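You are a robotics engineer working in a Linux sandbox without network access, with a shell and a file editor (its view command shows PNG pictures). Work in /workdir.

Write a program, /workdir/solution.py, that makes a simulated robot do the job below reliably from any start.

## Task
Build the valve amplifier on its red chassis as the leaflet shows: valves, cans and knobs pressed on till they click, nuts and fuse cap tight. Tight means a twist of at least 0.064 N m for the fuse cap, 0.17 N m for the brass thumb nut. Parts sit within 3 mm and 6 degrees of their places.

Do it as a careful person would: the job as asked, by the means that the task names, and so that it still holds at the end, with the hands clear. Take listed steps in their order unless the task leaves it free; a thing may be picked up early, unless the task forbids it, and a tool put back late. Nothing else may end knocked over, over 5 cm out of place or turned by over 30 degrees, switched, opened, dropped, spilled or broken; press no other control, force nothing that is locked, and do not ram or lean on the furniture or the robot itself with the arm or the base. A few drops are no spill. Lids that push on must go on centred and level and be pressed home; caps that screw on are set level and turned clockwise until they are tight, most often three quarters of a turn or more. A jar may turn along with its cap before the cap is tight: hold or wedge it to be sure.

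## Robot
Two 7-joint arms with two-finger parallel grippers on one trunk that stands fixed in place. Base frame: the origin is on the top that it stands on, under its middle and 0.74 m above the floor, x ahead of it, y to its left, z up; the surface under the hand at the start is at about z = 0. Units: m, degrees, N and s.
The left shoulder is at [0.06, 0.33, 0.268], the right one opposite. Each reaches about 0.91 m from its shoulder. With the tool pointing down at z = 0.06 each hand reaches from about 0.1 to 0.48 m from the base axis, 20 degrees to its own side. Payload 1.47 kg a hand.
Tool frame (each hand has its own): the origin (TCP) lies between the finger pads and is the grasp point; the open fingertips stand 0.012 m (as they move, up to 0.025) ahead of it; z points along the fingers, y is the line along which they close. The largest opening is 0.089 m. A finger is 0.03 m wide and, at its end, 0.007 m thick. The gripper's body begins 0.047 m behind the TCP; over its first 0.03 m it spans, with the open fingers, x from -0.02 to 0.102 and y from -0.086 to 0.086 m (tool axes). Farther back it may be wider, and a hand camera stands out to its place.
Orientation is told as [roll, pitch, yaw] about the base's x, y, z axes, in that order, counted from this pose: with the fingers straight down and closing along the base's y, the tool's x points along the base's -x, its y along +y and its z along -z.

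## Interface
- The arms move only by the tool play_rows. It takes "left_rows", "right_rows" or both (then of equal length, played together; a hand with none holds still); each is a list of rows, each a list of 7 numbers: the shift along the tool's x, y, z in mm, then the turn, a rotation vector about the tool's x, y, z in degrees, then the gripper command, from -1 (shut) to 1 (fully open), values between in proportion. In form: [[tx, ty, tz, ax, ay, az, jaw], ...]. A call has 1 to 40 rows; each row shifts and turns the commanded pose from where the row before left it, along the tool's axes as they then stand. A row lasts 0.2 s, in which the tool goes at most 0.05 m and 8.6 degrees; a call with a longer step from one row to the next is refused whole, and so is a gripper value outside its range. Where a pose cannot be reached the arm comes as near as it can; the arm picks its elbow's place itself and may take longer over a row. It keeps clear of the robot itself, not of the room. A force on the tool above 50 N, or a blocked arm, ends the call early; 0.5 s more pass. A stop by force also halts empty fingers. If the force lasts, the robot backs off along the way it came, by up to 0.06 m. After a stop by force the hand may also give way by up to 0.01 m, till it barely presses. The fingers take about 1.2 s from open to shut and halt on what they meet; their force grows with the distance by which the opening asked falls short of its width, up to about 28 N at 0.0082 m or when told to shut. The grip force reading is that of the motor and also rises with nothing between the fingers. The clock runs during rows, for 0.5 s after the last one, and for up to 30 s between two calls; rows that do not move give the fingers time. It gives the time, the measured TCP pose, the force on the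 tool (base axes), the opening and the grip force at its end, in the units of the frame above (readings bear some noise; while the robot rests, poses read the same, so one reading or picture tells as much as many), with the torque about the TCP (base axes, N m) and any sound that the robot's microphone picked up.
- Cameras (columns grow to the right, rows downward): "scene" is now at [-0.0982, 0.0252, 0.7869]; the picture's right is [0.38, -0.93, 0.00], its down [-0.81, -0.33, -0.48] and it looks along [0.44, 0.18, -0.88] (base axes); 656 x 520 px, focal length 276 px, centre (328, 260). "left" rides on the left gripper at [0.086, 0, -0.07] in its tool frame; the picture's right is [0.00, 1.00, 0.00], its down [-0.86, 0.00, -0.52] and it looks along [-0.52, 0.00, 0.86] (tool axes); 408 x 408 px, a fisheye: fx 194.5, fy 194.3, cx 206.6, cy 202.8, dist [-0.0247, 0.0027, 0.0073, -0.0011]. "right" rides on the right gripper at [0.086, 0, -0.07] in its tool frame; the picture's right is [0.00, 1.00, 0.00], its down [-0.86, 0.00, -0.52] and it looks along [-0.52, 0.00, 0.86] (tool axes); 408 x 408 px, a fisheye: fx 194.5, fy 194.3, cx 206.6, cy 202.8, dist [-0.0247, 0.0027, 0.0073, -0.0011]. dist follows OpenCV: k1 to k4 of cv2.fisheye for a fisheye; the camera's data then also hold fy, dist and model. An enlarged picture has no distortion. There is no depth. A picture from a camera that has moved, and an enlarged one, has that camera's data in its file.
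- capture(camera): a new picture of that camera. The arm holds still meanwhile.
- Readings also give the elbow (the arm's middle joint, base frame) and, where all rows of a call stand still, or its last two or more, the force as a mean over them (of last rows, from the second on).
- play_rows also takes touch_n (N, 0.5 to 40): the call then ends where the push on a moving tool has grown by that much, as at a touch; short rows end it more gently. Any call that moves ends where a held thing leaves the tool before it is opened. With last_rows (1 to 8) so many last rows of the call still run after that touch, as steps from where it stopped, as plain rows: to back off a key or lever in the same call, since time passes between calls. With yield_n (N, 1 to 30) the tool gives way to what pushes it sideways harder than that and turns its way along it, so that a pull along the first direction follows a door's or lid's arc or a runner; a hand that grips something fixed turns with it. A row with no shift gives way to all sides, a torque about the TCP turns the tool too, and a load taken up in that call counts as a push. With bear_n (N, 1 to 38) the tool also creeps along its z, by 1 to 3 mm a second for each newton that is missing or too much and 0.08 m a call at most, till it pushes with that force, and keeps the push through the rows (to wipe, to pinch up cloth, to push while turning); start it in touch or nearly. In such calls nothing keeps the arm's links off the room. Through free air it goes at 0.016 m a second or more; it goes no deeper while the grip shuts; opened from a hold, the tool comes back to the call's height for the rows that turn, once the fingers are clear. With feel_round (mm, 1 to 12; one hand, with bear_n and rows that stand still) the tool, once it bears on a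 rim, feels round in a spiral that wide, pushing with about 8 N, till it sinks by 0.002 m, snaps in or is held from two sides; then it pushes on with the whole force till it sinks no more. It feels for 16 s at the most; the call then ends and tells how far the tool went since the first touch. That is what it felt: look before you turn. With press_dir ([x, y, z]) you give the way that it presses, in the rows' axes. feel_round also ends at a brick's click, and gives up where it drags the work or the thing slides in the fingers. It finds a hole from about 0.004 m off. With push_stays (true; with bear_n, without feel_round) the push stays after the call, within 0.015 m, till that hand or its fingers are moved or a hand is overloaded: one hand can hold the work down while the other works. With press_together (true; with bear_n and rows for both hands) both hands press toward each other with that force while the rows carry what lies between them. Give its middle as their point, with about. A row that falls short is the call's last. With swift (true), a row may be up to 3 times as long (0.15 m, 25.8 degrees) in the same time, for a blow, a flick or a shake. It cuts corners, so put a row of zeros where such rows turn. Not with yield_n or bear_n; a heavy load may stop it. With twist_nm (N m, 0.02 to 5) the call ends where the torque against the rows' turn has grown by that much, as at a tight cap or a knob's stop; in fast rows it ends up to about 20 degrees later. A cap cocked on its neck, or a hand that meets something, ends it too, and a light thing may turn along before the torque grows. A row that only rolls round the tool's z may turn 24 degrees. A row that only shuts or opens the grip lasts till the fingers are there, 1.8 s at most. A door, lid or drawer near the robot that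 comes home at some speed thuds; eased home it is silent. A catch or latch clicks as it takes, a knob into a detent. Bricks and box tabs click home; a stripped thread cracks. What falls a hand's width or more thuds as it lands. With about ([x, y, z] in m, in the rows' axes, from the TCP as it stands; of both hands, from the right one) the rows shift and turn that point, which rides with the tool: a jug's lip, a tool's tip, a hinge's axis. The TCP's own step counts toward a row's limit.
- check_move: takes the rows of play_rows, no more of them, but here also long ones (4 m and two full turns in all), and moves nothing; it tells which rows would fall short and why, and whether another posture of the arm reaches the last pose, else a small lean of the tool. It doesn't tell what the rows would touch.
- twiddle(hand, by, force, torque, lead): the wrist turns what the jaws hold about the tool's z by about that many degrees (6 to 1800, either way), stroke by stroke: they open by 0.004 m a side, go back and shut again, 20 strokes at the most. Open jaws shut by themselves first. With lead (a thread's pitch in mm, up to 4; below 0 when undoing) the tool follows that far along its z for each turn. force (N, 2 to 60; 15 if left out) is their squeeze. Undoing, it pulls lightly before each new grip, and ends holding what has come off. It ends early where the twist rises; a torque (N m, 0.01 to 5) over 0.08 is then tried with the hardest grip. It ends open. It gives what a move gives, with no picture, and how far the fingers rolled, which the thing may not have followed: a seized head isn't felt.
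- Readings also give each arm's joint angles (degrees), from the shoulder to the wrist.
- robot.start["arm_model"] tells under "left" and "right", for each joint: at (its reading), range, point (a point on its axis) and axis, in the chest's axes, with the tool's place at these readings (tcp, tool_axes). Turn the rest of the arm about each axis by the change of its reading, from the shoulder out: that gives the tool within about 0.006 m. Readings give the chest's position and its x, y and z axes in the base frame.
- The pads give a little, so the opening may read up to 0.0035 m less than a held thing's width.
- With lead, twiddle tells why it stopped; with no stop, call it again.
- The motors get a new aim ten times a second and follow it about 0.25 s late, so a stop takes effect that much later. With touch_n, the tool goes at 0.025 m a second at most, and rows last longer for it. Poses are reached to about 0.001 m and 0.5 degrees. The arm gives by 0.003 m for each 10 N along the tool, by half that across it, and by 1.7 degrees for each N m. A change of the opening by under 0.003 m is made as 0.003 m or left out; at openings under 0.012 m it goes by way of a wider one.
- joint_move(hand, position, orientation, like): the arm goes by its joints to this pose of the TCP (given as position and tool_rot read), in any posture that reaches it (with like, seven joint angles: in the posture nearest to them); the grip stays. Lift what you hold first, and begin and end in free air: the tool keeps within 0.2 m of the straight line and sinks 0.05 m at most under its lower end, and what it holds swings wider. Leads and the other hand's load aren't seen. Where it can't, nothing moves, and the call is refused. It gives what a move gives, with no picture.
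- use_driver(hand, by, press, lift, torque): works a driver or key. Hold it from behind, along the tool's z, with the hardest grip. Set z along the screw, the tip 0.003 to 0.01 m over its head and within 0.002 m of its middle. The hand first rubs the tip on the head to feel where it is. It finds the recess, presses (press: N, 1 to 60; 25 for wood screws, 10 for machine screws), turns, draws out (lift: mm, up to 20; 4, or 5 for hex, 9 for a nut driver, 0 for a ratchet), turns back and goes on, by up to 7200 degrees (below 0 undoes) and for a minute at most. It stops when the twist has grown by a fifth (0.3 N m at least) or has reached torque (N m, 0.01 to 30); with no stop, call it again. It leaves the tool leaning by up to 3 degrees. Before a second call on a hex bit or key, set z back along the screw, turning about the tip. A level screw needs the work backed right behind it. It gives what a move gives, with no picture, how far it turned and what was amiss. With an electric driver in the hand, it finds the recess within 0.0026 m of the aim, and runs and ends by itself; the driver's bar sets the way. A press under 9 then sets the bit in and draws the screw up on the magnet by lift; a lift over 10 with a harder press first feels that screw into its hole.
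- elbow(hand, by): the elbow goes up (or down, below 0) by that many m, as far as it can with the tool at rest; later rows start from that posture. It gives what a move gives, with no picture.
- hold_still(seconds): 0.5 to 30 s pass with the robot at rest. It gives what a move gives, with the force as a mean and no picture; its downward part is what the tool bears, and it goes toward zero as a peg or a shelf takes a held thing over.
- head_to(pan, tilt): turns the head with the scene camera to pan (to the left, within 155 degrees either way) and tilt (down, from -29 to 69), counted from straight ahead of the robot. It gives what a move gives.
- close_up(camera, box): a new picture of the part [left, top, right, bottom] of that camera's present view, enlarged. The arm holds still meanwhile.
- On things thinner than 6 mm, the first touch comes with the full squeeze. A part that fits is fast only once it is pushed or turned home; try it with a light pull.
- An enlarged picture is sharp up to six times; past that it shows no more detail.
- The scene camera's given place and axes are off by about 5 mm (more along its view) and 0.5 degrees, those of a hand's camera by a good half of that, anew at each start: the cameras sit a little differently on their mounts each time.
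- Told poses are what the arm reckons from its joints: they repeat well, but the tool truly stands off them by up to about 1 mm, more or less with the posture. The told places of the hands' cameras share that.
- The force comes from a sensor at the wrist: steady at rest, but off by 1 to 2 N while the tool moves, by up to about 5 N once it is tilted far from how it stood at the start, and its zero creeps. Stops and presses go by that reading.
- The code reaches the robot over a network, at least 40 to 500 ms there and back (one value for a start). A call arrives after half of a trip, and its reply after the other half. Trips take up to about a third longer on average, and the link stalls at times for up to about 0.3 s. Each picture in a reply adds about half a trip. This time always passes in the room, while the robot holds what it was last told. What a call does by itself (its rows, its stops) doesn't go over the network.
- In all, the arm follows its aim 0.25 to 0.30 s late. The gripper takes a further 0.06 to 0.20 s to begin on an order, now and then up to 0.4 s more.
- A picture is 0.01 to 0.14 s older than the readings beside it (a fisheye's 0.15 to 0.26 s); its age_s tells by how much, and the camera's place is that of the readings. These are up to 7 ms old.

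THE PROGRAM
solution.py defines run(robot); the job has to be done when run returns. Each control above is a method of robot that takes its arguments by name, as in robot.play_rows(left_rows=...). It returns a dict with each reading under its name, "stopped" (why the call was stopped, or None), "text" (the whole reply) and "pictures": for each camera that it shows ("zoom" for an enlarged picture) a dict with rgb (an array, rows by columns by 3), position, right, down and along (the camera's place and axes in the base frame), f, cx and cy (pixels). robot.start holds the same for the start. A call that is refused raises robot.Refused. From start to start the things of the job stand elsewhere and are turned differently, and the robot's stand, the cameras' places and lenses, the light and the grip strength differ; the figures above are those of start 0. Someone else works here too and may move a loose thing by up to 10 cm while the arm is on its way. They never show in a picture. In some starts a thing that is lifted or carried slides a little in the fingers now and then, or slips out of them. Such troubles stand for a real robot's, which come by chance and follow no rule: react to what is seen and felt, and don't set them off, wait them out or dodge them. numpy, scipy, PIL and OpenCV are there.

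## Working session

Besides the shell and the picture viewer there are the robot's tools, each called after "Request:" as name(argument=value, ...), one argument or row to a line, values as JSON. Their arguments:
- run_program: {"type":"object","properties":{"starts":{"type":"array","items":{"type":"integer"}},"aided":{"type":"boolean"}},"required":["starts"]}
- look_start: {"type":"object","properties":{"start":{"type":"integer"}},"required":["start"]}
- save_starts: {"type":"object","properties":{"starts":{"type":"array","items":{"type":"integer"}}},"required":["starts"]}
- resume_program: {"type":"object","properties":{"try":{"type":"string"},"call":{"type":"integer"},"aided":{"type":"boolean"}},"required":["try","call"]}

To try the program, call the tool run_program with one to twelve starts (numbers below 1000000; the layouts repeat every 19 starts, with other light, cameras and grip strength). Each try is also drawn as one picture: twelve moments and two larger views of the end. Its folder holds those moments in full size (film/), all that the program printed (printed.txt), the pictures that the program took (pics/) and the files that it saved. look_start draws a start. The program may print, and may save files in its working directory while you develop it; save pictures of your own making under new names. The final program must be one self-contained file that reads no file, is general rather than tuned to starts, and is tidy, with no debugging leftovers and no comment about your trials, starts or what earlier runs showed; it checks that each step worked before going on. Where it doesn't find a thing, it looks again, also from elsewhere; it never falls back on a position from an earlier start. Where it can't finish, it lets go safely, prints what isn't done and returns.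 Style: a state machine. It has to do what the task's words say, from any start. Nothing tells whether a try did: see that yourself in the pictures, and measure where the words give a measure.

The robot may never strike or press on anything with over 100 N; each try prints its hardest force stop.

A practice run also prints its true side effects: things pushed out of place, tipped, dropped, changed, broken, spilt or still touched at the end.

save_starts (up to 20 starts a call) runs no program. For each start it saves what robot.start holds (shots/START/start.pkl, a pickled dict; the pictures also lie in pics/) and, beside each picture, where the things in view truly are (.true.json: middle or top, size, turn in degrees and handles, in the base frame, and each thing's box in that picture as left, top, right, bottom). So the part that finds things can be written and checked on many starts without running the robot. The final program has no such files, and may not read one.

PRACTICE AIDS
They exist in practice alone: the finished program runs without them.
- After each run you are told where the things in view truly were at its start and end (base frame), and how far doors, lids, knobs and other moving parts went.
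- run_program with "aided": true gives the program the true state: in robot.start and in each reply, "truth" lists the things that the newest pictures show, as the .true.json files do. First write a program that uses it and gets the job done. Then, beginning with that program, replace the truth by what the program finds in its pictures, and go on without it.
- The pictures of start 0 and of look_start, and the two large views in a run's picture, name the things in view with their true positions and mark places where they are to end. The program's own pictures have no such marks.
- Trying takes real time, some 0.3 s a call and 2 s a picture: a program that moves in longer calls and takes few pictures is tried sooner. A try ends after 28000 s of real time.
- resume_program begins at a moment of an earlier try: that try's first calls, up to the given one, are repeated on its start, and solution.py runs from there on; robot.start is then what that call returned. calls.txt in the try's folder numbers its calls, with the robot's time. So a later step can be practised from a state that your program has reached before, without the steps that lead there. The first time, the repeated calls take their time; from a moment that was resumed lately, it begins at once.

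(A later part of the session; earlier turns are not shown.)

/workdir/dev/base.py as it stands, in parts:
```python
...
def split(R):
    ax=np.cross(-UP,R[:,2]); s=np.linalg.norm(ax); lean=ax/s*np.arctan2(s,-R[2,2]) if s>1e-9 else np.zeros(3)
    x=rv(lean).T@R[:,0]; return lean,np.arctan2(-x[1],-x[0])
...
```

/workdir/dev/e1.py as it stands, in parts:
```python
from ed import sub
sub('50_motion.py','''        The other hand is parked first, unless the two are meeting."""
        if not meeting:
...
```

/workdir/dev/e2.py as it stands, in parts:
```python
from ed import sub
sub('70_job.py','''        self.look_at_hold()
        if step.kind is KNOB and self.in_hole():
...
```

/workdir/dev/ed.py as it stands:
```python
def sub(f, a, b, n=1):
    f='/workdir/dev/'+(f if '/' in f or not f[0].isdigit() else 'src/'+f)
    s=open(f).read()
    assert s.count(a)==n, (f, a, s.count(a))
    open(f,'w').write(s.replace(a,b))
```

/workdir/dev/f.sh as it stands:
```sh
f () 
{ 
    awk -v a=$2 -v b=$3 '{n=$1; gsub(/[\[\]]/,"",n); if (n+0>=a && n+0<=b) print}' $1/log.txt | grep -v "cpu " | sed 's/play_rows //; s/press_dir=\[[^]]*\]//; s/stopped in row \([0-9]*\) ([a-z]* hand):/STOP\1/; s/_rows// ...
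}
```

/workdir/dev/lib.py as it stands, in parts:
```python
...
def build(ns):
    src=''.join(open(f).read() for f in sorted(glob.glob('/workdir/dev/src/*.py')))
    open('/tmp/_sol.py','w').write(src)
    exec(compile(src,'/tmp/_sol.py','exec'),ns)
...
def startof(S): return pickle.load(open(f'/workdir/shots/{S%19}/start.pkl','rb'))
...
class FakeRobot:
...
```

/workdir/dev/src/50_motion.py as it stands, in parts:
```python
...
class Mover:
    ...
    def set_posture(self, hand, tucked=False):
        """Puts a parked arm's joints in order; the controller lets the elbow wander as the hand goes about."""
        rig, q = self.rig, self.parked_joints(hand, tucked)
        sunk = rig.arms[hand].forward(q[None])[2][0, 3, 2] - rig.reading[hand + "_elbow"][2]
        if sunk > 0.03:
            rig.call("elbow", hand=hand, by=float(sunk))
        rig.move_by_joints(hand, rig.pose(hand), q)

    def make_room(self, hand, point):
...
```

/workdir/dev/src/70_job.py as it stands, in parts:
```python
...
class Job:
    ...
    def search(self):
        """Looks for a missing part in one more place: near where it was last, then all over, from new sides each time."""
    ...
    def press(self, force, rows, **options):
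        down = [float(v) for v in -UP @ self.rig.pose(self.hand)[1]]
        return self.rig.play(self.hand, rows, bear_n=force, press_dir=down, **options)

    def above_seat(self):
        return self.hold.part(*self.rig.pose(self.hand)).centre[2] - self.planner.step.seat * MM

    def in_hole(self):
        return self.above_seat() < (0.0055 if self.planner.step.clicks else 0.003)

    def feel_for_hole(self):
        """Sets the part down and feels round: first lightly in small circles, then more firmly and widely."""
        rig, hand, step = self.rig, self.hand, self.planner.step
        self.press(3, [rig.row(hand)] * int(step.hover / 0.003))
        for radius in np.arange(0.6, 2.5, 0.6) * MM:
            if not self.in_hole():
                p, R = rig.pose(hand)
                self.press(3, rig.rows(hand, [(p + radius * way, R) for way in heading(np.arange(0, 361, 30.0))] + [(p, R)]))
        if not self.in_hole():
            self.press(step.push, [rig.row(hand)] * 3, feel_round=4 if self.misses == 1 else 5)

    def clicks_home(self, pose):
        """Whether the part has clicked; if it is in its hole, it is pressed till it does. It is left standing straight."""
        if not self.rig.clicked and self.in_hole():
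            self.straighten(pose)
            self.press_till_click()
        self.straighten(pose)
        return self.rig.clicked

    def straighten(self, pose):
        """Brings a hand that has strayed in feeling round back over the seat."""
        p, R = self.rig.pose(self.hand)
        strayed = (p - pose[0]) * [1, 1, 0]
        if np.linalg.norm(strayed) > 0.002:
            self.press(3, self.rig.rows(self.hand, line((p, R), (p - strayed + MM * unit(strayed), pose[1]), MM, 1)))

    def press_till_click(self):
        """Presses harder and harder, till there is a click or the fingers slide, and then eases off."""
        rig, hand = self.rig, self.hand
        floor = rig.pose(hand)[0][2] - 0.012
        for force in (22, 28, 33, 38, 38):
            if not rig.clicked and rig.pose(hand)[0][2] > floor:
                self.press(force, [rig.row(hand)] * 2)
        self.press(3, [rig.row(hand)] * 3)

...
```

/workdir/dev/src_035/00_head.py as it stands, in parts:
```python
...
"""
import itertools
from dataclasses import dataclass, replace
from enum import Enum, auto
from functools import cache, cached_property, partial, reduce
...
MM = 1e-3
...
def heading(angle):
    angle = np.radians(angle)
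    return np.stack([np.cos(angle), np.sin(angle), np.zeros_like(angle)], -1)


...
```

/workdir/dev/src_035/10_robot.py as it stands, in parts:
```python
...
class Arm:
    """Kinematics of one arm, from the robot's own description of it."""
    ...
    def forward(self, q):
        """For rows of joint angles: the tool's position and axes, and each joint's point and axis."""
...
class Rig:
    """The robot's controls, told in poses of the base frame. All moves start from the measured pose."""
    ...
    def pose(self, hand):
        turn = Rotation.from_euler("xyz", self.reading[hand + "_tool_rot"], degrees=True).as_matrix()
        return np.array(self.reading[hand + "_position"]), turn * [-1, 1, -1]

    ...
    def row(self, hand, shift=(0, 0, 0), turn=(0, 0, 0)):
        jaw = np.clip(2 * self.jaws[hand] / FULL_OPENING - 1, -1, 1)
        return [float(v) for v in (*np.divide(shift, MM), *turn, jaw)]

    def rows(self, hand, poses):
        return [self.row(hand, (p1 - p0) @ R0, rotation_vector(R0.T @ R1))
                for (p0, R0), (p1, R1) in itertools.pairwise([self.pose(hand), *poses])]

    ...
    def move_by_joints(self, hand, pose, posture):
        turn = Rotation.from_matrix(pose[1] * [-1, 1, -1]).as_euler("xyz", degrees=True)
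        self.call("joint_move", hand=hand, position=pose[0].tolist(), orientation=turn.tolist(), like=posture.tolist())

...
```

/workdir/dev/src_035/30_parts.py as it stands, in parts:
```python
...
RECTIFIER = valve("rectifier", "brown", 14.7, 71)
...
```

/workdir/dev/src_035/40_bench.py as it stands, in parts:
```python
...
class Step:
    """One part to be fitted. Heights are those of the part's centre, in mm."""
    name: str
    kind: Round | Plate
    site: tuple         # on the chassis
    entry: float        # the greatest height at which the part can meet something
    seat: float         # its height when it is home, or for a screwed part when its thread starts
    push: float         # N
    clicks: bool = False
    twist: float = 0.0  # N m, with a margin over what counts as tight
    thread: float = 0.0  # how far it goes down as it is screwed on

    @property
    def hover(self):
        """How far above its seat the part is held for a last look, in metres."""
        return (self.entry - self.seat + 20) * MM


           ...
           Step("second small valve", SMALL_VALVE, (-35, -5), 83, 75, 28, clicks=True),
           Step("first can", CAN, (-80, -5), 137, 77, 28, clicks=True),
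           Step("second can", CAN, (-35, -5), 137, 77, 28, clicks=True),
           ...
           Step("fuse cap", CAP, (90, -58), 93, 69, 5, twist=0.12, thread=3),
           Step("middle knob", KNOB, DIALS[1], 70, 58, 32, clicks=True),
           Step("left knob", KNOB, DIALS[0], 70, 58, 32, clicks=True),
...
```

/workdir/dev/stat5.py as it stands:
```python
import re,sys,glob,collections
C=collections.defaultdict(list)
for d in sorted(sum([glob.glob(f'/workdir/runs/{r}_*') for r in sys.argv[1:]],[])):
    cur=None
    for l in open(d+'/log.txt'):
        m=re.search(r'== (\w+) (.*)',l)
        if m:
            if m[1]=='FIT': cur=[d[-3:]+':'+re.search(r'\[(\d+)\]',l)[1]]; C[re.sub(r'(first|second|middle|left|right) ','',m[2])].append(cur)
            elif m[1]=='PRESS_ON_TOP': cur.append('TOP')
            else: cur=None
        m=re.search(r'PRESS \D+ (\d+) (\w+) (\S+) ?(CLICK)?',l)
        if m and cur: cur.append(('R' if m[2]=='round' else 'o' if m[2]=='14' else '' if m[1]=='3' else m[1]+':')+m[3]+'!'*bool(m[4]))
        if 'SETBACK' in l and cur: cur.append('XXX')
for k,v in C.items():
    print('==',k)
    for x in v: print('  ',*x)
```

```bash
cd /workdir/runs; python ../dev/stat5.py 038; . ../dev/f.sh; f 038_start326 126 133 300; f 038_start326 298 309 200
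```

```text
== power valve
   323:66 8.2 o7.9 o7.7 o7.9 o8.1 R-0.9!
   324:66 8.0 o7.6 o7.5 o7.6 o8.0 R-1.0!
   326:74 10.6 o10.6 o9.5 o9.2 o9.5 R-0.3!
   331:73 8.5 o8.0 o7.7 o7.5 o7.6 R-1.3!
== small valve
   323:102 6.5 o6.4 o6.3 o6.4 o6.4 R0.1!
   324:102 8.0 o8.1 o8.0 o8.0 o7.9 R0.9!
   326:113 8.2 o8.1 o8.0 o7.8 o7.7 R5.7 5.6 XXX
   326:132 3.2 22:2.2 28:-0.0 33:-2.4 38:-4.4 38:-4.5 -4.5 -1.0 XXX
   326:150 -2.6 22:-4.9 28:-7.2 33:-10.1 38:-14.0 38:-16.6 -19.6 -21.2 XXX
   326:195 8.8 o8.8 o8.8 o8.2 o8.3 R2.1! 2.1!
   331:101 8.2 o8.0 o8.1 o8.0 o8.0 R0.4! 0.2!
== can
   323:142 26.1 o10.3 o7.5 o7.4 o7.6 R-4.1! -4.1!
   324:149 25.3 o9.5 o9.3 o9.1 o1.3 22:-1.7! -1.8!
   326:236 29.9 o15.2 o9.4 o9.4 o9.4 R-0.5! -0.6!
   331:140 30.5 o13.5 o6.3 o1.1 22:-0.7! -0.7! -0.7!
== guard
   323:171 5.3 o-0.3
   324:178 5.1 o-0.1
   326:275 16.0 o3.2 o-0.1
   331:169 17.0 o7.6 o3.0
== fuse
   323:193 7.6 o-0.4
   324:200 2.5
   326:298 XXX
   326:307 XXX
   326:309 XXX
   331:192 14.2 o4.4 o0.1
== fuse cap
   323:219 o12.8 o8.4 o3.4 o2.2
   324:230 o8.2 o6.1 o0.9
   331:229 o8.2 o-2.7
== knob
   323:484 10.2 o9.7 o3.6 22:-1.6! -1.6!
   323:521 1.4 6:1.3 TOP
   324:415 11.3 o8.6 o4.0 22:-0.9! -0.9!
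   324:458 1.0 6:0.7 TOP
   331:359 9.6 o1.1 22:-0.4! -0.4!
   331:383 4.4 6:0.7 TOP
126 206.2 right=14 bear_n=3   R [270.6,304.7,109.8] [0.0,-0.5,110.0] F[0.5,1.0,2.9] T[0.11,0.02,0.01] w20.9/27.6 q[80,47,-14,69,12,65,136]
   [126] PRESS small valve 3 14 7.8 
127 209.9 right=14 bear_n=3   R [270.6,304.3,109.7] [0.1,-0.3,110.0] F[0.7,-0.7,4.0] T[-0.02,0.03,0.01] w20.9/27.5 q[80,47,-14,68,12,65,136]
   [127] PRESS small valve 3 14 7.7 
128 227.1 right=3 bear_n=28  feel_round=4  R [269.6,300.5,107.7] [-1.5,0.1,109.4] F[10.5,-3.3,10.4] T[-0.04,-0.43,-0.04] w20.9/28.0 q[81,46,-14,72,10,63,137] the right tool went since the first touch: [-0.0011, -0.0034, -0.0021]
   [128] PRESS small valve 28 round 5.7 
129 228.3 right=2 bear_n=3   R [270.6,301.3,107.6] [-0.2,0.1,110.0] F[10.8,-1.3,5.6] T[0.03,-0.53,-0.05] w20.9/27.9 q[80,47,-14,70,11,65,136]
   [129] PRESS small valve 3 2 5.6 
   [129] SETBACK the part did not go home
   [129] == RECOVER first small valve
130 229.3 right=1  R [270.6,301.4,107.7] [-0.2,0.1,110.0] F[10.7,-1.1,5.0] T[0.02,-0.55,-0.06] w20.9/28.1 q[80,47,-14,70,11,65,136]
131 230.6 right=2  R [261.6,302.6,163.9] [1.4,-0.3,110.6] F[0.2,0.0,0.2] T[0.0,0.05,0.01] w20.9/27.9 q[80,44,-13,64,11,73,136]
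132 230.6 close_up camera=right 
   [132] HOLD phi-0[2,39]x-0  err[-0.2 -1.1 -0.1] tilt 1/10 -> phi6[4,44]x-2  err[-1.   0.8 -3.9] tilt 7/10
   [132] == DECIDE first small valve
   [132] == FIT first small valve
133 230.6 check_move right=22  every row is in reach
298 518.8 right=2  R [230.2,8.3,103.8] [0.0,-0.4,0.0] F[0.0,-0.1,-0.4] T[0.0,0.01,0.01] w6.5/26.8 q[-29,57,98,140,-63,70,-71] stops so far: 1
   [298]  R phi-0[4,41]x-1
   [298] == DECIDE fuse
   [298] == FIT fuse
299 518.8 check_move right=11  every row is in reach
300 522.5 right=11 swift=True  R [277.3,316.7,231.2] [0.2,0.0,0.0] F[-0.1,-0.1,0.2] T[0.01,-0.01,0.02] w6.5/27.0 q[52,63,68,38,-56,99,-93] stops so far: 1
301 522.5 close_up camera=right 
   [301] CHASSIS 275.4 223.4 -89.97 ([0.275, 0.225, 0.077], -90.0) 
302 522.5 check_move right=11  right hand would fall short: row 2, 3, 4, 5, 6, 7, 8, 9, 10, 11 (row 2: the arm would meet the other arm; short by 0.033 m and 0.0 degrees; another posture of the arm re
303 522.5 check_move right=14  every row is in reach
304 527.7 right=14 swift=True  R [399.7,-454.0,279.1] [0.3,-0.3,160.0] F[0.1,-0.1,0.3] T[0.01,0.02,0.01] w6.5/26.3 q[-116,58,124,126,-45,95,42] stops so far: 1
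305 529.4 elbow hand=right by=0.11  R [399.8,-453.2,278.5] [0.2,-0.3,160.1] F[0.3,0.2,0.1] T[-0.03,0.06,0.01] w6.5/26.9 q[-157,28,144,130,-17,75,16] stops so far: 1
   [305] REFUSED joint_move it found no way there; nothing moved
   [305] SETBACK joint_move was refused: it found no way there; nothing moved
   [305] == RECOVER fuse
306 530.6 right=1  R [399.8,-453.2,278.9] [0.2,-0.3,160.2] F[0.0,0.0,0.1] T[0.0,0.01,0.01] w6.5/27.2 q[-157,28,144,130,-17,75,16] stops so far: 1
307 530.6 close_up camera=right 
   [307] HOLD phi-0[4,41]x-1  err[-1.1  0.   0.2] tilt 0/1 -> phi-0[4,41]x-1  err[-1.1  0.   0.2] tilt 0/1
   [307] == DECIDE fuse
   [307] == FIT fuse
   [307] REFUSED joint_move it found no way there; nothing moved
   [307] SETBACK joint_move was refused: it found no way there; nothing moved
   [307] == RECOVER fuse
308 532.7 right=1  R [399.8,-453.2,278.9] [0.2,-0.3,160.2] F[0.1,0.3,0.3] T[-0.04,0.03,0.01] w6.5/27.3 q[-157,28,144,130,-17,75,16] stops so far: 1
309 532.7 close_up camera=right 
   [309] HOLD phi-0[4,41]x-1  err[-1.1  0.   0.2] tilt 0/0 -> phi-0[4,41]x-1  err[-1.1  0.   0.2] tilt 0/0
   [309] == DECIDE fuse
   [309] == FIT fuse
   [309] REFUSED joint_move it found no way there; nothing moved
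   [309] SETBACK joint_move was refused: it found no way there; nothing moved
```

View /workdir/runs/038_start326/film.png

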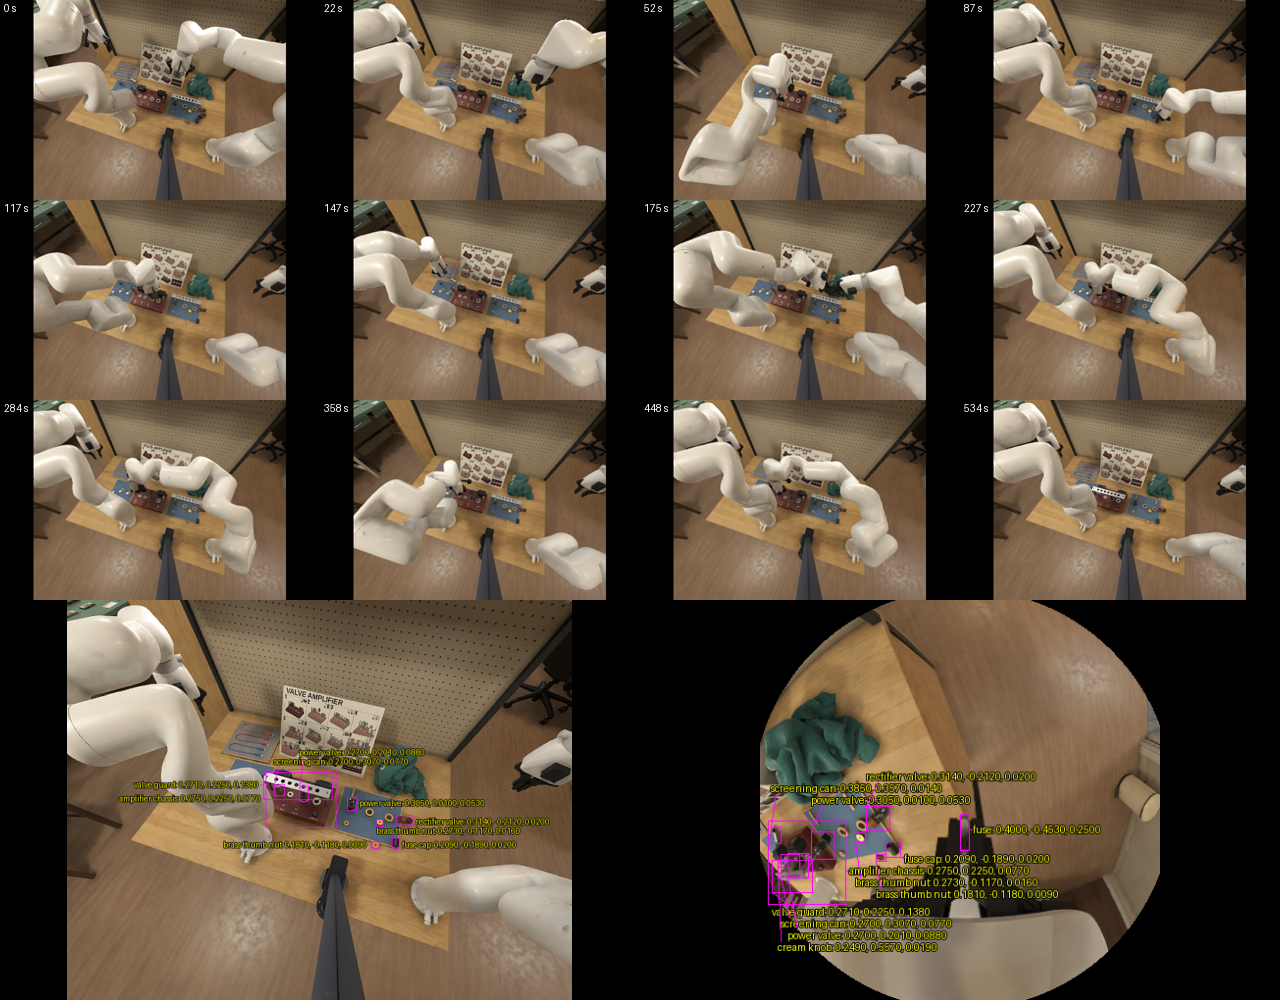

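```bash
cd /workdir/runs; python - <<'E'
import re,glob
import numpy as np
for K in ('rectifier','power valve','small valve'):
  L=[]
  for d in sorted(glob.glob('03[068]_*')):
    T=open(d+'/log.txt').read().split('\n'); st=''
    for i,l in enumerate(T):
        m=re.search(r'== (\w+) (.*)',l)
        if m: st=m[2]
        if 'feel_round' in l and K in st:
            w=re.search(r'first touch: \[([^\]]*)\]',l); w=np.array([float(v) for v in w[1].split(',')])*1e3 if w else np.zeros(3)
            dt=float(l.split()[1])-float([x for x in T[:i] if x[0].isdigit()][-1].split()[1])
            L.append((round(dt),round(float(np.hypot(*w[:2])),1)))
  print(K,sorted(L))
E
grep -h "joint_move\|elbow hand" 03[06]_*/log.txt | awk '{print $3,$4}' | sort | uniq -c; grep -c "REFUSED" 03[06]_*/log.txt | grep -v ":0"; . ../dev/f.sh; grep -n " q\[" 038_start326/log.txt | grep " R \[" | tail -42 | sed 's/.*: *//; s/^\([0-9]*\) .* R \(\[[^]]*\]\).* q\(\[[^]]*\]\).*/\1 \2 \3/' | cut -c1-90 | awk 'NR%2==0' | head -0; grep " R \[" 038_start326/log.txt | grep swift | tail -16 | sed 's/^\([0-9]*\) .* R \(\[[^]]*\]\).* q\(\[[^]]*\]\).*/\1 \2 \3/'
```

```text
rectifier [(4, 0.0), (4, 0.1), (4, 0.2), (4, 0.3), (4, 0.4), (4, 0.4), (4, 0.5), (4, 0.5), (4, 0.5), (4, 0.6), (4, 0.6), (4, 0.7), (4, 0.8), (4, 0.9), (4, 1.0), (4, 1.0), (4, 1.6), (4, 1.6), (5, 0.2), (5, 0.6), (5, 1.1), (7, 2.0), (18, 1.4), (18, 1.9)]
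power valve [(3, 0.4), (3, 0.5), (3, 0.5), (4, 0.0), (4, 0.1), (4, 0.1), (4, 0.2), (4, 0.2), (4, 0.2), (4, 0.3), (4, 0.3), (4, 0.3), (4, 0.4), (4, 0.4), (4, 0.4), (4, 0.4), (4, 0.4), (4, 0.4), (4, 0.5), (4, 0.5), (4, 0.5), (4, 0.5), (4, 0.5), (4, 0.6), (4, 0.6), (4, 0.7), (4, 0.7), (4, 0.7), (4, 0.8), (4, 0.8), (4, 0.9), (4, 0.9), (4, 0.9), (4, 0.9), (4, 0.9), (4, 0.9), (4, 1.0), (4, 1.0), (4, 1.1), (4, 1.2), (4, 1.4), (4, 1.5), (5, 0.2), (5, 0.7), (5, 0.9), (5, 1.3), (5, 2.0), (6, 3.3), (10, 3.4), (10, 3.4), (10, 5.5), (18, 4.6)]
small valve [(4, 0.0), (4, 0.8), (4, 1.3), (4, 2.4), (4, 2.8), (5, 0.2), (5, 0.7), (5, 0.8), (5, 1.1), (5, 2.2), (5, 2.5), (5, 2.5), (5, 2.9), (6, 0.4), (6, 0.4), (6, 0.8), (6, 1.3), (6, 2.4), (6, 2.8), (6, 3.6), (7, 1.0), (7, 1.7), (7, 2.0), (7, 2.3), (7, 2.9), (8, 0.3), (8, 0.4), (8, 0.4), (8, 0.5), (8, 0.6), (8, 0.6), (8, 1.1), (8, 1.2), (8, 1.4), (8, 1.7), (8, 1.8), (8, 4.1), (9, 0.4), (9, 0.8), (9, 0.9), (9, 1.3), (10, 0.6), (11, 1.8), (11, 3.4), (12, 1.1), (16, 3.1), (17, 3.6), (18, 0.7), (18, 2.5), (18, 3.8), (18, 4.9), (18, 5.9)]
      8 elbow hand=left
     37 elbow hand=right
    115 joint_move hand=left
     42 joint_move hand=right
186 [310.6,4.6,251.9] [64,-30,-20,153,45,30,99]
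197 [397.6,-453.8,281.3] [42,-38,-48,129,-28,80,26]
230 [310.2,-135.0,326.1] [4,-46,3,149,48,77,-5]
240 [251.4,266.6,292.6] [52,36,34,61,-19,88,-138]
251 [399.7,-453.2,283.5] [-19,-23,-1,130,-1,72,1]
253 [269.4,303.7,194.8] [47,52,48,58,-36,83,137]
266 [283.8,-45.6,225.0] [-52,51,120,135,-43,81,-1]
269 [381.7,-171.8,224.9] [-86,43,124,136,-36,75,68]
272 [374.7,-72.2,56.6] [-43,52,85,136,-64,60,-6]
277 [210.7,95.7,348.2] [-8,46,112,100,-42,99,-65]
280 [270.7,222.6,192.0] [21,47,70,87,-45,78,5]
289 [167.9,-25.1,150.8] [-42,50,118,149,-47,68,-1]
292 [239.0,-53.4,150.4] [-65,37,124,149,-35,59,76]
295 [230.3,8.8,77.6] [-27,58,93,141,-66,67,-70]
300 [277.3,316.7,231.2] [52,63,68,38,-56,99,-93]
304 [399.7,-454.0,279.1] [-116,58,124,126,-45,95,42]
```

```bash
cd /workdir/dev; cat > t9.py <<'E'
from lib import *
build(globals())
np.set_printoptions(precision=3,suppress=True)
rig=Rig(FakeRobot(108)) if False else None
s=startof(108)
for h in('right',):
    a=Arm(s['arm_model'][h],s['chest position'],s['chest axes'])
    print(a.low,a.high)
    for q4 in range(60,181,15):
        p,R,P,A=a.forward(np.array([[0,0,0,q4,0,180-q4,0.]]))
        print(q4,p[0]-a.foot,R[0][:,2].round(2),P[0,3]-a.foot,P[0,4]-a.foot,P[0,6]-a.foot)
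E
python t9.py; grep -h "elbow hand=right" -A1 ../runs/03[06]_*/log.txt | grep -o "^[0-9]* [0-9.]* [a-z_]*\|q\[[^]]*\]" | paste - - | grep elbow | awk '{print $4}' | tr '\n' ' '
```

```text
[-175. -116. -175.   -3. -175.  -95. -175.] [175. 118. 175. 181. 175. 178. 175.]
60 [ 0.386 -0.     0.553] [ 0. -0. -1.] [ 0.052 -0.     0.561] [ 0.31  -0.     0.799] [ 0.386 -0.     0.702]
75 [ 0.439 -0.     0.478] [ 0. -0. -1.] [ 0.052 -0.     0.561] [ 0.363 -0.     0.725] [ 0.439 -0.     0.628]
90 [ 0.471 -0.     0.392] [ 0. -0. -1.] [ 0.052 -0.     0.561] [ 0.395 -0.     0.639] [ 0.471 -0.     0.542]
105 [ 0.479 -0.     0.301] [ 0. -0. -1.] [ 0.052 -0.     0.561] [ 0.403 -0.     0.547] [ 0.479 -0.     0.45 ]
120 [ 0.464 -0.     0.21 ] [ 0. -0. -1.] [ 0.052 -0.     0.561] [ 0.388 -0.     0.457] [ 0.464 -0.     0.36 ]
135 [ 0.426 -0.     0.127] [ 0. -0. -1.] [ 0.052 -0.     0.561] [ 0.349 -0.     0.374] [ 0.425 -0.     0.277]
150 [ 0.367 -0.     0.056] [ 0.  0. -1.] [ 0.052 -0.     0.561] [ 0.291 -0.     0.303] [ 0.367 -0.     0.206]
165 [ 0.292 -0.     0.004] [ 0.  0. -1.] [ 0.052 -0.     0.561] [ 0.216 -0.     0.25 ] [ 0.292 -0.     0.153]
180 [ 0.206 -0.    -0.028] [ 0.  0. -1.] [ 0.052 -0.     0.561] [ 0.13  -0.     0.219] [ 0.206 -0.     0.122]
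q[7,-25,-23,130,-10,73,10] q[7,-25,-23,130,-10,73,9] q[7,-25,-23,131,-10,73,9] q[-47,-25,23,131,10,73,-9] q[8,-25,-23,130,-10,73,10] q[5,-24,-21,130,-9,73,8] q[8,-25,-24,131,-10,73,9] q[7,-25,-23,131,-10,73,9] q[7,-26,-23,131,-10,73,9] q[6,-25,-22,130,-10,73,9] q[7,-25,-23,131,-10,73,9] q[7,-25,-23,130,-10,73,9] q[8,-25,-24,130,-10,73,10] q[6,-25,-22,130,-10,73,9] q[7,-25,-23,131,-10,73,9] q[8,-25,-24,130,-10,73,10] q[-175,25,159,131,-9,73,9] q[8,-25,-23,130,-10,73,9] q[9,-26,-24,131,-11,73,10] q[-172,25,156,130,-10,73,9] q[8,-25,-23,131,-10,73,10] q[9,-26,-24,131,-11,73,10] q[9,-25,-24,130,-11,74,10] q[3,-25,-20,131,-9,73,8] q[-175,25,159,131,-9,73,8] q[7,-25,-23,131,-10,73,9] q[-170,25,155,130,-11,73,10] q[6,-25,-22,131,-10,73,9] q[-174,25,158,130,-9,73,9] q[-170,25,155,131,-11,73,10] q[9,-26,-24,131,-11,73,10] q[6,-25,-22,131,-10,73,9] q[6,-25,-22,131,-10,73,9] q[11,-26,-26,131,-11,73,10] q[8,-25,-24,131,-10,73,10] q[-174,25,158,131,-10,73,9] q[-172,25,156,131,-10,73,10] 
```

```bash
cd /workdir/runs; grep -h "elbow hand=right" -A1 03[06]_*/log.txt | grep -A1 "q\[-17" | grep -v "^--" | sed 's/ F\[.*w/ w/; s/position=.*like/like/' | cut -c1-220
```

```text
503 986.8 elbow hand=right by=0.07  R [397.6,-452.1,278.6] [0.1,0.1,160.0] w33.5/0.0 q[-175,25,159,131,-9,73,9]
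504 991.6 joint_move hand=right like=[-20.0, -22.93, 0.0, 130.81, 0.0, 72.13, -0.01]  R [397.4,-451.9,278.7] [-0.1,0.1,160.0] w33.9/0.2 q[-19,-23,0,131,0,72,0]
238 449.1 elbow hand=right by=0.14  R [399.4,-453.0,279.9] [-0.2,0.0,159.9] w30.5/0.0 q[-172,25,156,130,-10,73,9]
239 453.7 joint_move hand=right like=[-20.0, -22.91, 0.0, 130.76, 0.0, 72.15, -0.01]  R [399.4,-453.2,279.3] [-0.1,-0.1,159.7] w30.5/0.0 q[-20,-23,0,131,0,72,0]
433 691.5 elbow hand=right by=0.15  R [396.0,-453.3,278.9] [0.0,0.1,160.1] w33.9/0.0 q[-175,25,159,131,-9,73,8]
434 695.6 joint_move hand=right like=[-19.99, -22.91, 0.0, 130.83, 0.0, 72.08, 0.0]  R [396.5,-453.0,278.7] [0.2,0.1,159.9] w33.9/0.1 q[-20,-23,0,131,0,72,0]
542 1057.7 elbow hand=right by=0.1  R [398.0,-453.6,278.8] [0.2,-0.3,160.2] w33.6/0.1 q[-170,25,155,130,-11,73,10]
543 1062.1 joint_move hand=right like=[-19.99, -22.91, 0.0, 130.8, 0.0, 72.1, 0.01]  R [397.8,-454.2,278.3] [0.0,-0.5,160.2] w33.6/0.1 q[-20,-22,0,131,0,72,0]
357 631.3 elbow hand=right by=0.12  R [399.5,-451.8,280.8] [0.0,0.1,160.1] w37.9/0.0 q[-174,25,158,130,-9,73,9]
358 636.4 joint_move hand=right like=[-20.0, -22.92, 0.0, 130.82, 0.0, 72.1, -0.0]  R [399.2,-451.8,280.2] [0.0,0.0,160.2] w37.9/0.0 q[-20,-23,1,131,0,72,0]
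454 853.8 elbow hand=right by=0.2  R [398.5,-453.3,278.3] [0.0,-0.2,160.2] w34.1/0.1 q[-170,25,155,131,-11,73,10]
455 858.5 joint_move hand=right like=[-20.0, -22.92, 0.0, 130.82, 0.0, 72.1, -0.0]  R [398.2,-453.3,278.5] [-0.1,-0.2,160.0] w34.1/0.0 q[-20,-23,0,131,0,72,0]
789 1314.4 elbow hand=right by=0.1  R [398.9,-452.9,278.6] [0.1,0.1,159.9] w33.6/0.1 q[-174,25,158,131,-10,73,9]
790 1318.6 joint_move hand=right like=[-19.99, -22.92, 0.0, 130.82, -0.0, 72.11, -0.0]  R [398.9,-452.8,278.5] [-0.1,0.1,159.8] w33.6/0.1 q[-20,-23,0,131,0,72,0]
296 503.3 elbow hand=right by=0.19  R [398.9,-452.3,280.0] [0.0,0.1,159.9] w66.5/0.0 q[-172,25,156,131,-10,73,10]
297 507.8 joint_move hand=right like=[-20.0, -22.91, 0.0, 130.82, -0.01, 72.1, -0.01]  R [399.2,-452.4,279.5] [0.1,0.1,160.0] w66.5/0.1 q[-20,-23,0,131,0,72,0]
```

```bash
cd /workdir/dev; cat > e3.py <<'E'
from ed import sub
sub('70_job.py','''        return self.above_seat() < (0.0055 if self.planner.step.clicks else 0.003)
''','''        return self.rig.clicked or self.above_seat() < (0.0055 if self.planner.step.clicks else 0.003)
''')
s=open('src/70_job.py').read()
a=s.index('    def feel_for_hole'); b=s.index('    def straighten')
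s=s[:a]+'''    def feel_for_hole(self):
        """Sets the part down and tries whether it goes in. Till it does, it is moved round in ever wider circles,
        so lightly that its foot follows; the controller's firmer search, which may tip it, comes last."""
        rig, hand, step = self.rig, self.hand, self.planner.step
        self.press(3, [rig.row(hand)] * int(step.hover / 0.002))
        for radius in np.arange(0, 2.5, 0.6) * MM:
            if radius:
                p, R = rig.pose(hand)
                self.press(3, rig.rows(hand, [(p + radius * way, R) for way in heading(np.arange(0, 361, 30.0))] + [(p, R)]))
            self.press(step.push, [rig.row(hand)] * 3)
            if self.in_hole():
                return
        self.press(step.push, [rig.row(hand)] * 3, feel_round=4 if self.misses == 1 else 5)

    def clicks_home(self, pose):
        """Whether the part has clicked; if it is in its hole, it is set straight and pressed till it does."""
        if self.in_hole():
            self.straighten(pose)
            self.press_till_click()
        return self.rig.clicked

'''+s[b:]
open('src/70_job.py','w').write(s)
sub('70_job.py','(22, 28, 33, 38, 38)','(23, 28, 33, 38, 38)')
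s=open('src/40_bench.py').read()
import re
s=re.sub(r'(RECTIFIER|_VALVE)(, \([^)]*\), \d+, \d+), 28, clicks',r'\1\2, 20, clicks',s)
s=s.replace(', 77, 28, clicks',', 77, 8, clicks').replace(', 58, 32, clicks',', 58, 8, clicks').replace('    push: float         # N\n','    push: float         # N, enough to make it enter its hole\n')
open('src/40_bench.py','w').write(s)
sub('50_motion.py','''        """Puts a parked arm's joints in order; the controller lets the elbow wander as the hand goes about."""''','''        """Puts a parked arm's joints in order; the controller lets the elbow wander as the hand goes about.
        If it finds no way to do that, the raised elbow has to do."""''')
sub('50_motion.py','''        rig.move_by_joints(hand, rig.pose(hand), q)
''','''        with suppress(Setback):
            rig.move_by_joints(hand, rig.pose(hand), q)
''')
sub('00_head.py','import itertools\n','import itertools\nfrom contextlib import suppress\n')
E
python e3.py; grep -n "Step(\"" src/40_bench.py | cut -c1-110; python -c "print([(s,s%19) for s in range(332,356)])"; cp -r src src_039;  bash mk.sh 'CFG.update(bad=14,tmax=2700)'; timeout 200 python sim.py 108 | tail -3
```

```text
22:LEAFLET = (Step("rectifier", RECTIFIER, (0, 55.5), 92, 82, 20, clicks=True),
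23:           Step("first power valve", POWER_VALVE, (24.5, -5), 98, 88, 20, clicks=True),
24:           Step("second power valve", POWER_VALVE, (78, -5), 98, 88, 20, clicks=True),
25:           Step("first small valve", SMALL_VALVE, (-80, -5), 83, 75, 20, clicks=True),
26:           Step("second small valve", SMALL_VALVE, (-35, -5), 83, 75, 20, clicks=True),
27:           Step("first can", CAN, (-80, -5), 137, 77, 8, clicks=True),
28:           Step("second can", CAN, (-35, -5), 137, 77, 8, clicks=True),
29:           Step("guard", GUARD, (0, -5), 156, 138, 6),
30:           Step("first nut", NUT, POSTS[0], 160, 154, 5, twist=0.25, thread=6),
31:           Step("second nut", NUT, POSTS[1], 160, 154, 5, twist=0.25, thread=6),
32:           Step("fuse", FUSE, (90, -58), 74, 61, 3),
33:           Step("fuse cap", CAP, (90, -58), 93, 69, 5, twist=0.12, thread=3),
34:           Step("middle knob", KNOB, DIALS[1], 70, 58, 8, clicks=True),
35:           Step("left knob", KNOB, DIALS[0], 70, 58, 8, clicks=True),
36:           Step("right knob", KNOB, DIALS[2], 70, 58, 8, clicks=True))
[(332, 9), (333, 10), (334, 11), (335, 12), (336, 13), (337, 14), (338, 15), (339, 16), (340, 17), (341, 18), (342, 0), (343, 1), (344, 2), (345, 3), (346, 4), (347, 5), (348, 6), (349, 7), (350, 8), (351, 9), (352, 10), (353, 11), (354, 12), (355, 13)]
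2486 ../solution.py
108 left knob  pick L phi-15[-6,37] lean15 | fit lean15 | t=1056 cpu=69
The amplifier is built.
108 t=1100 calls=465 cpu=75 
```

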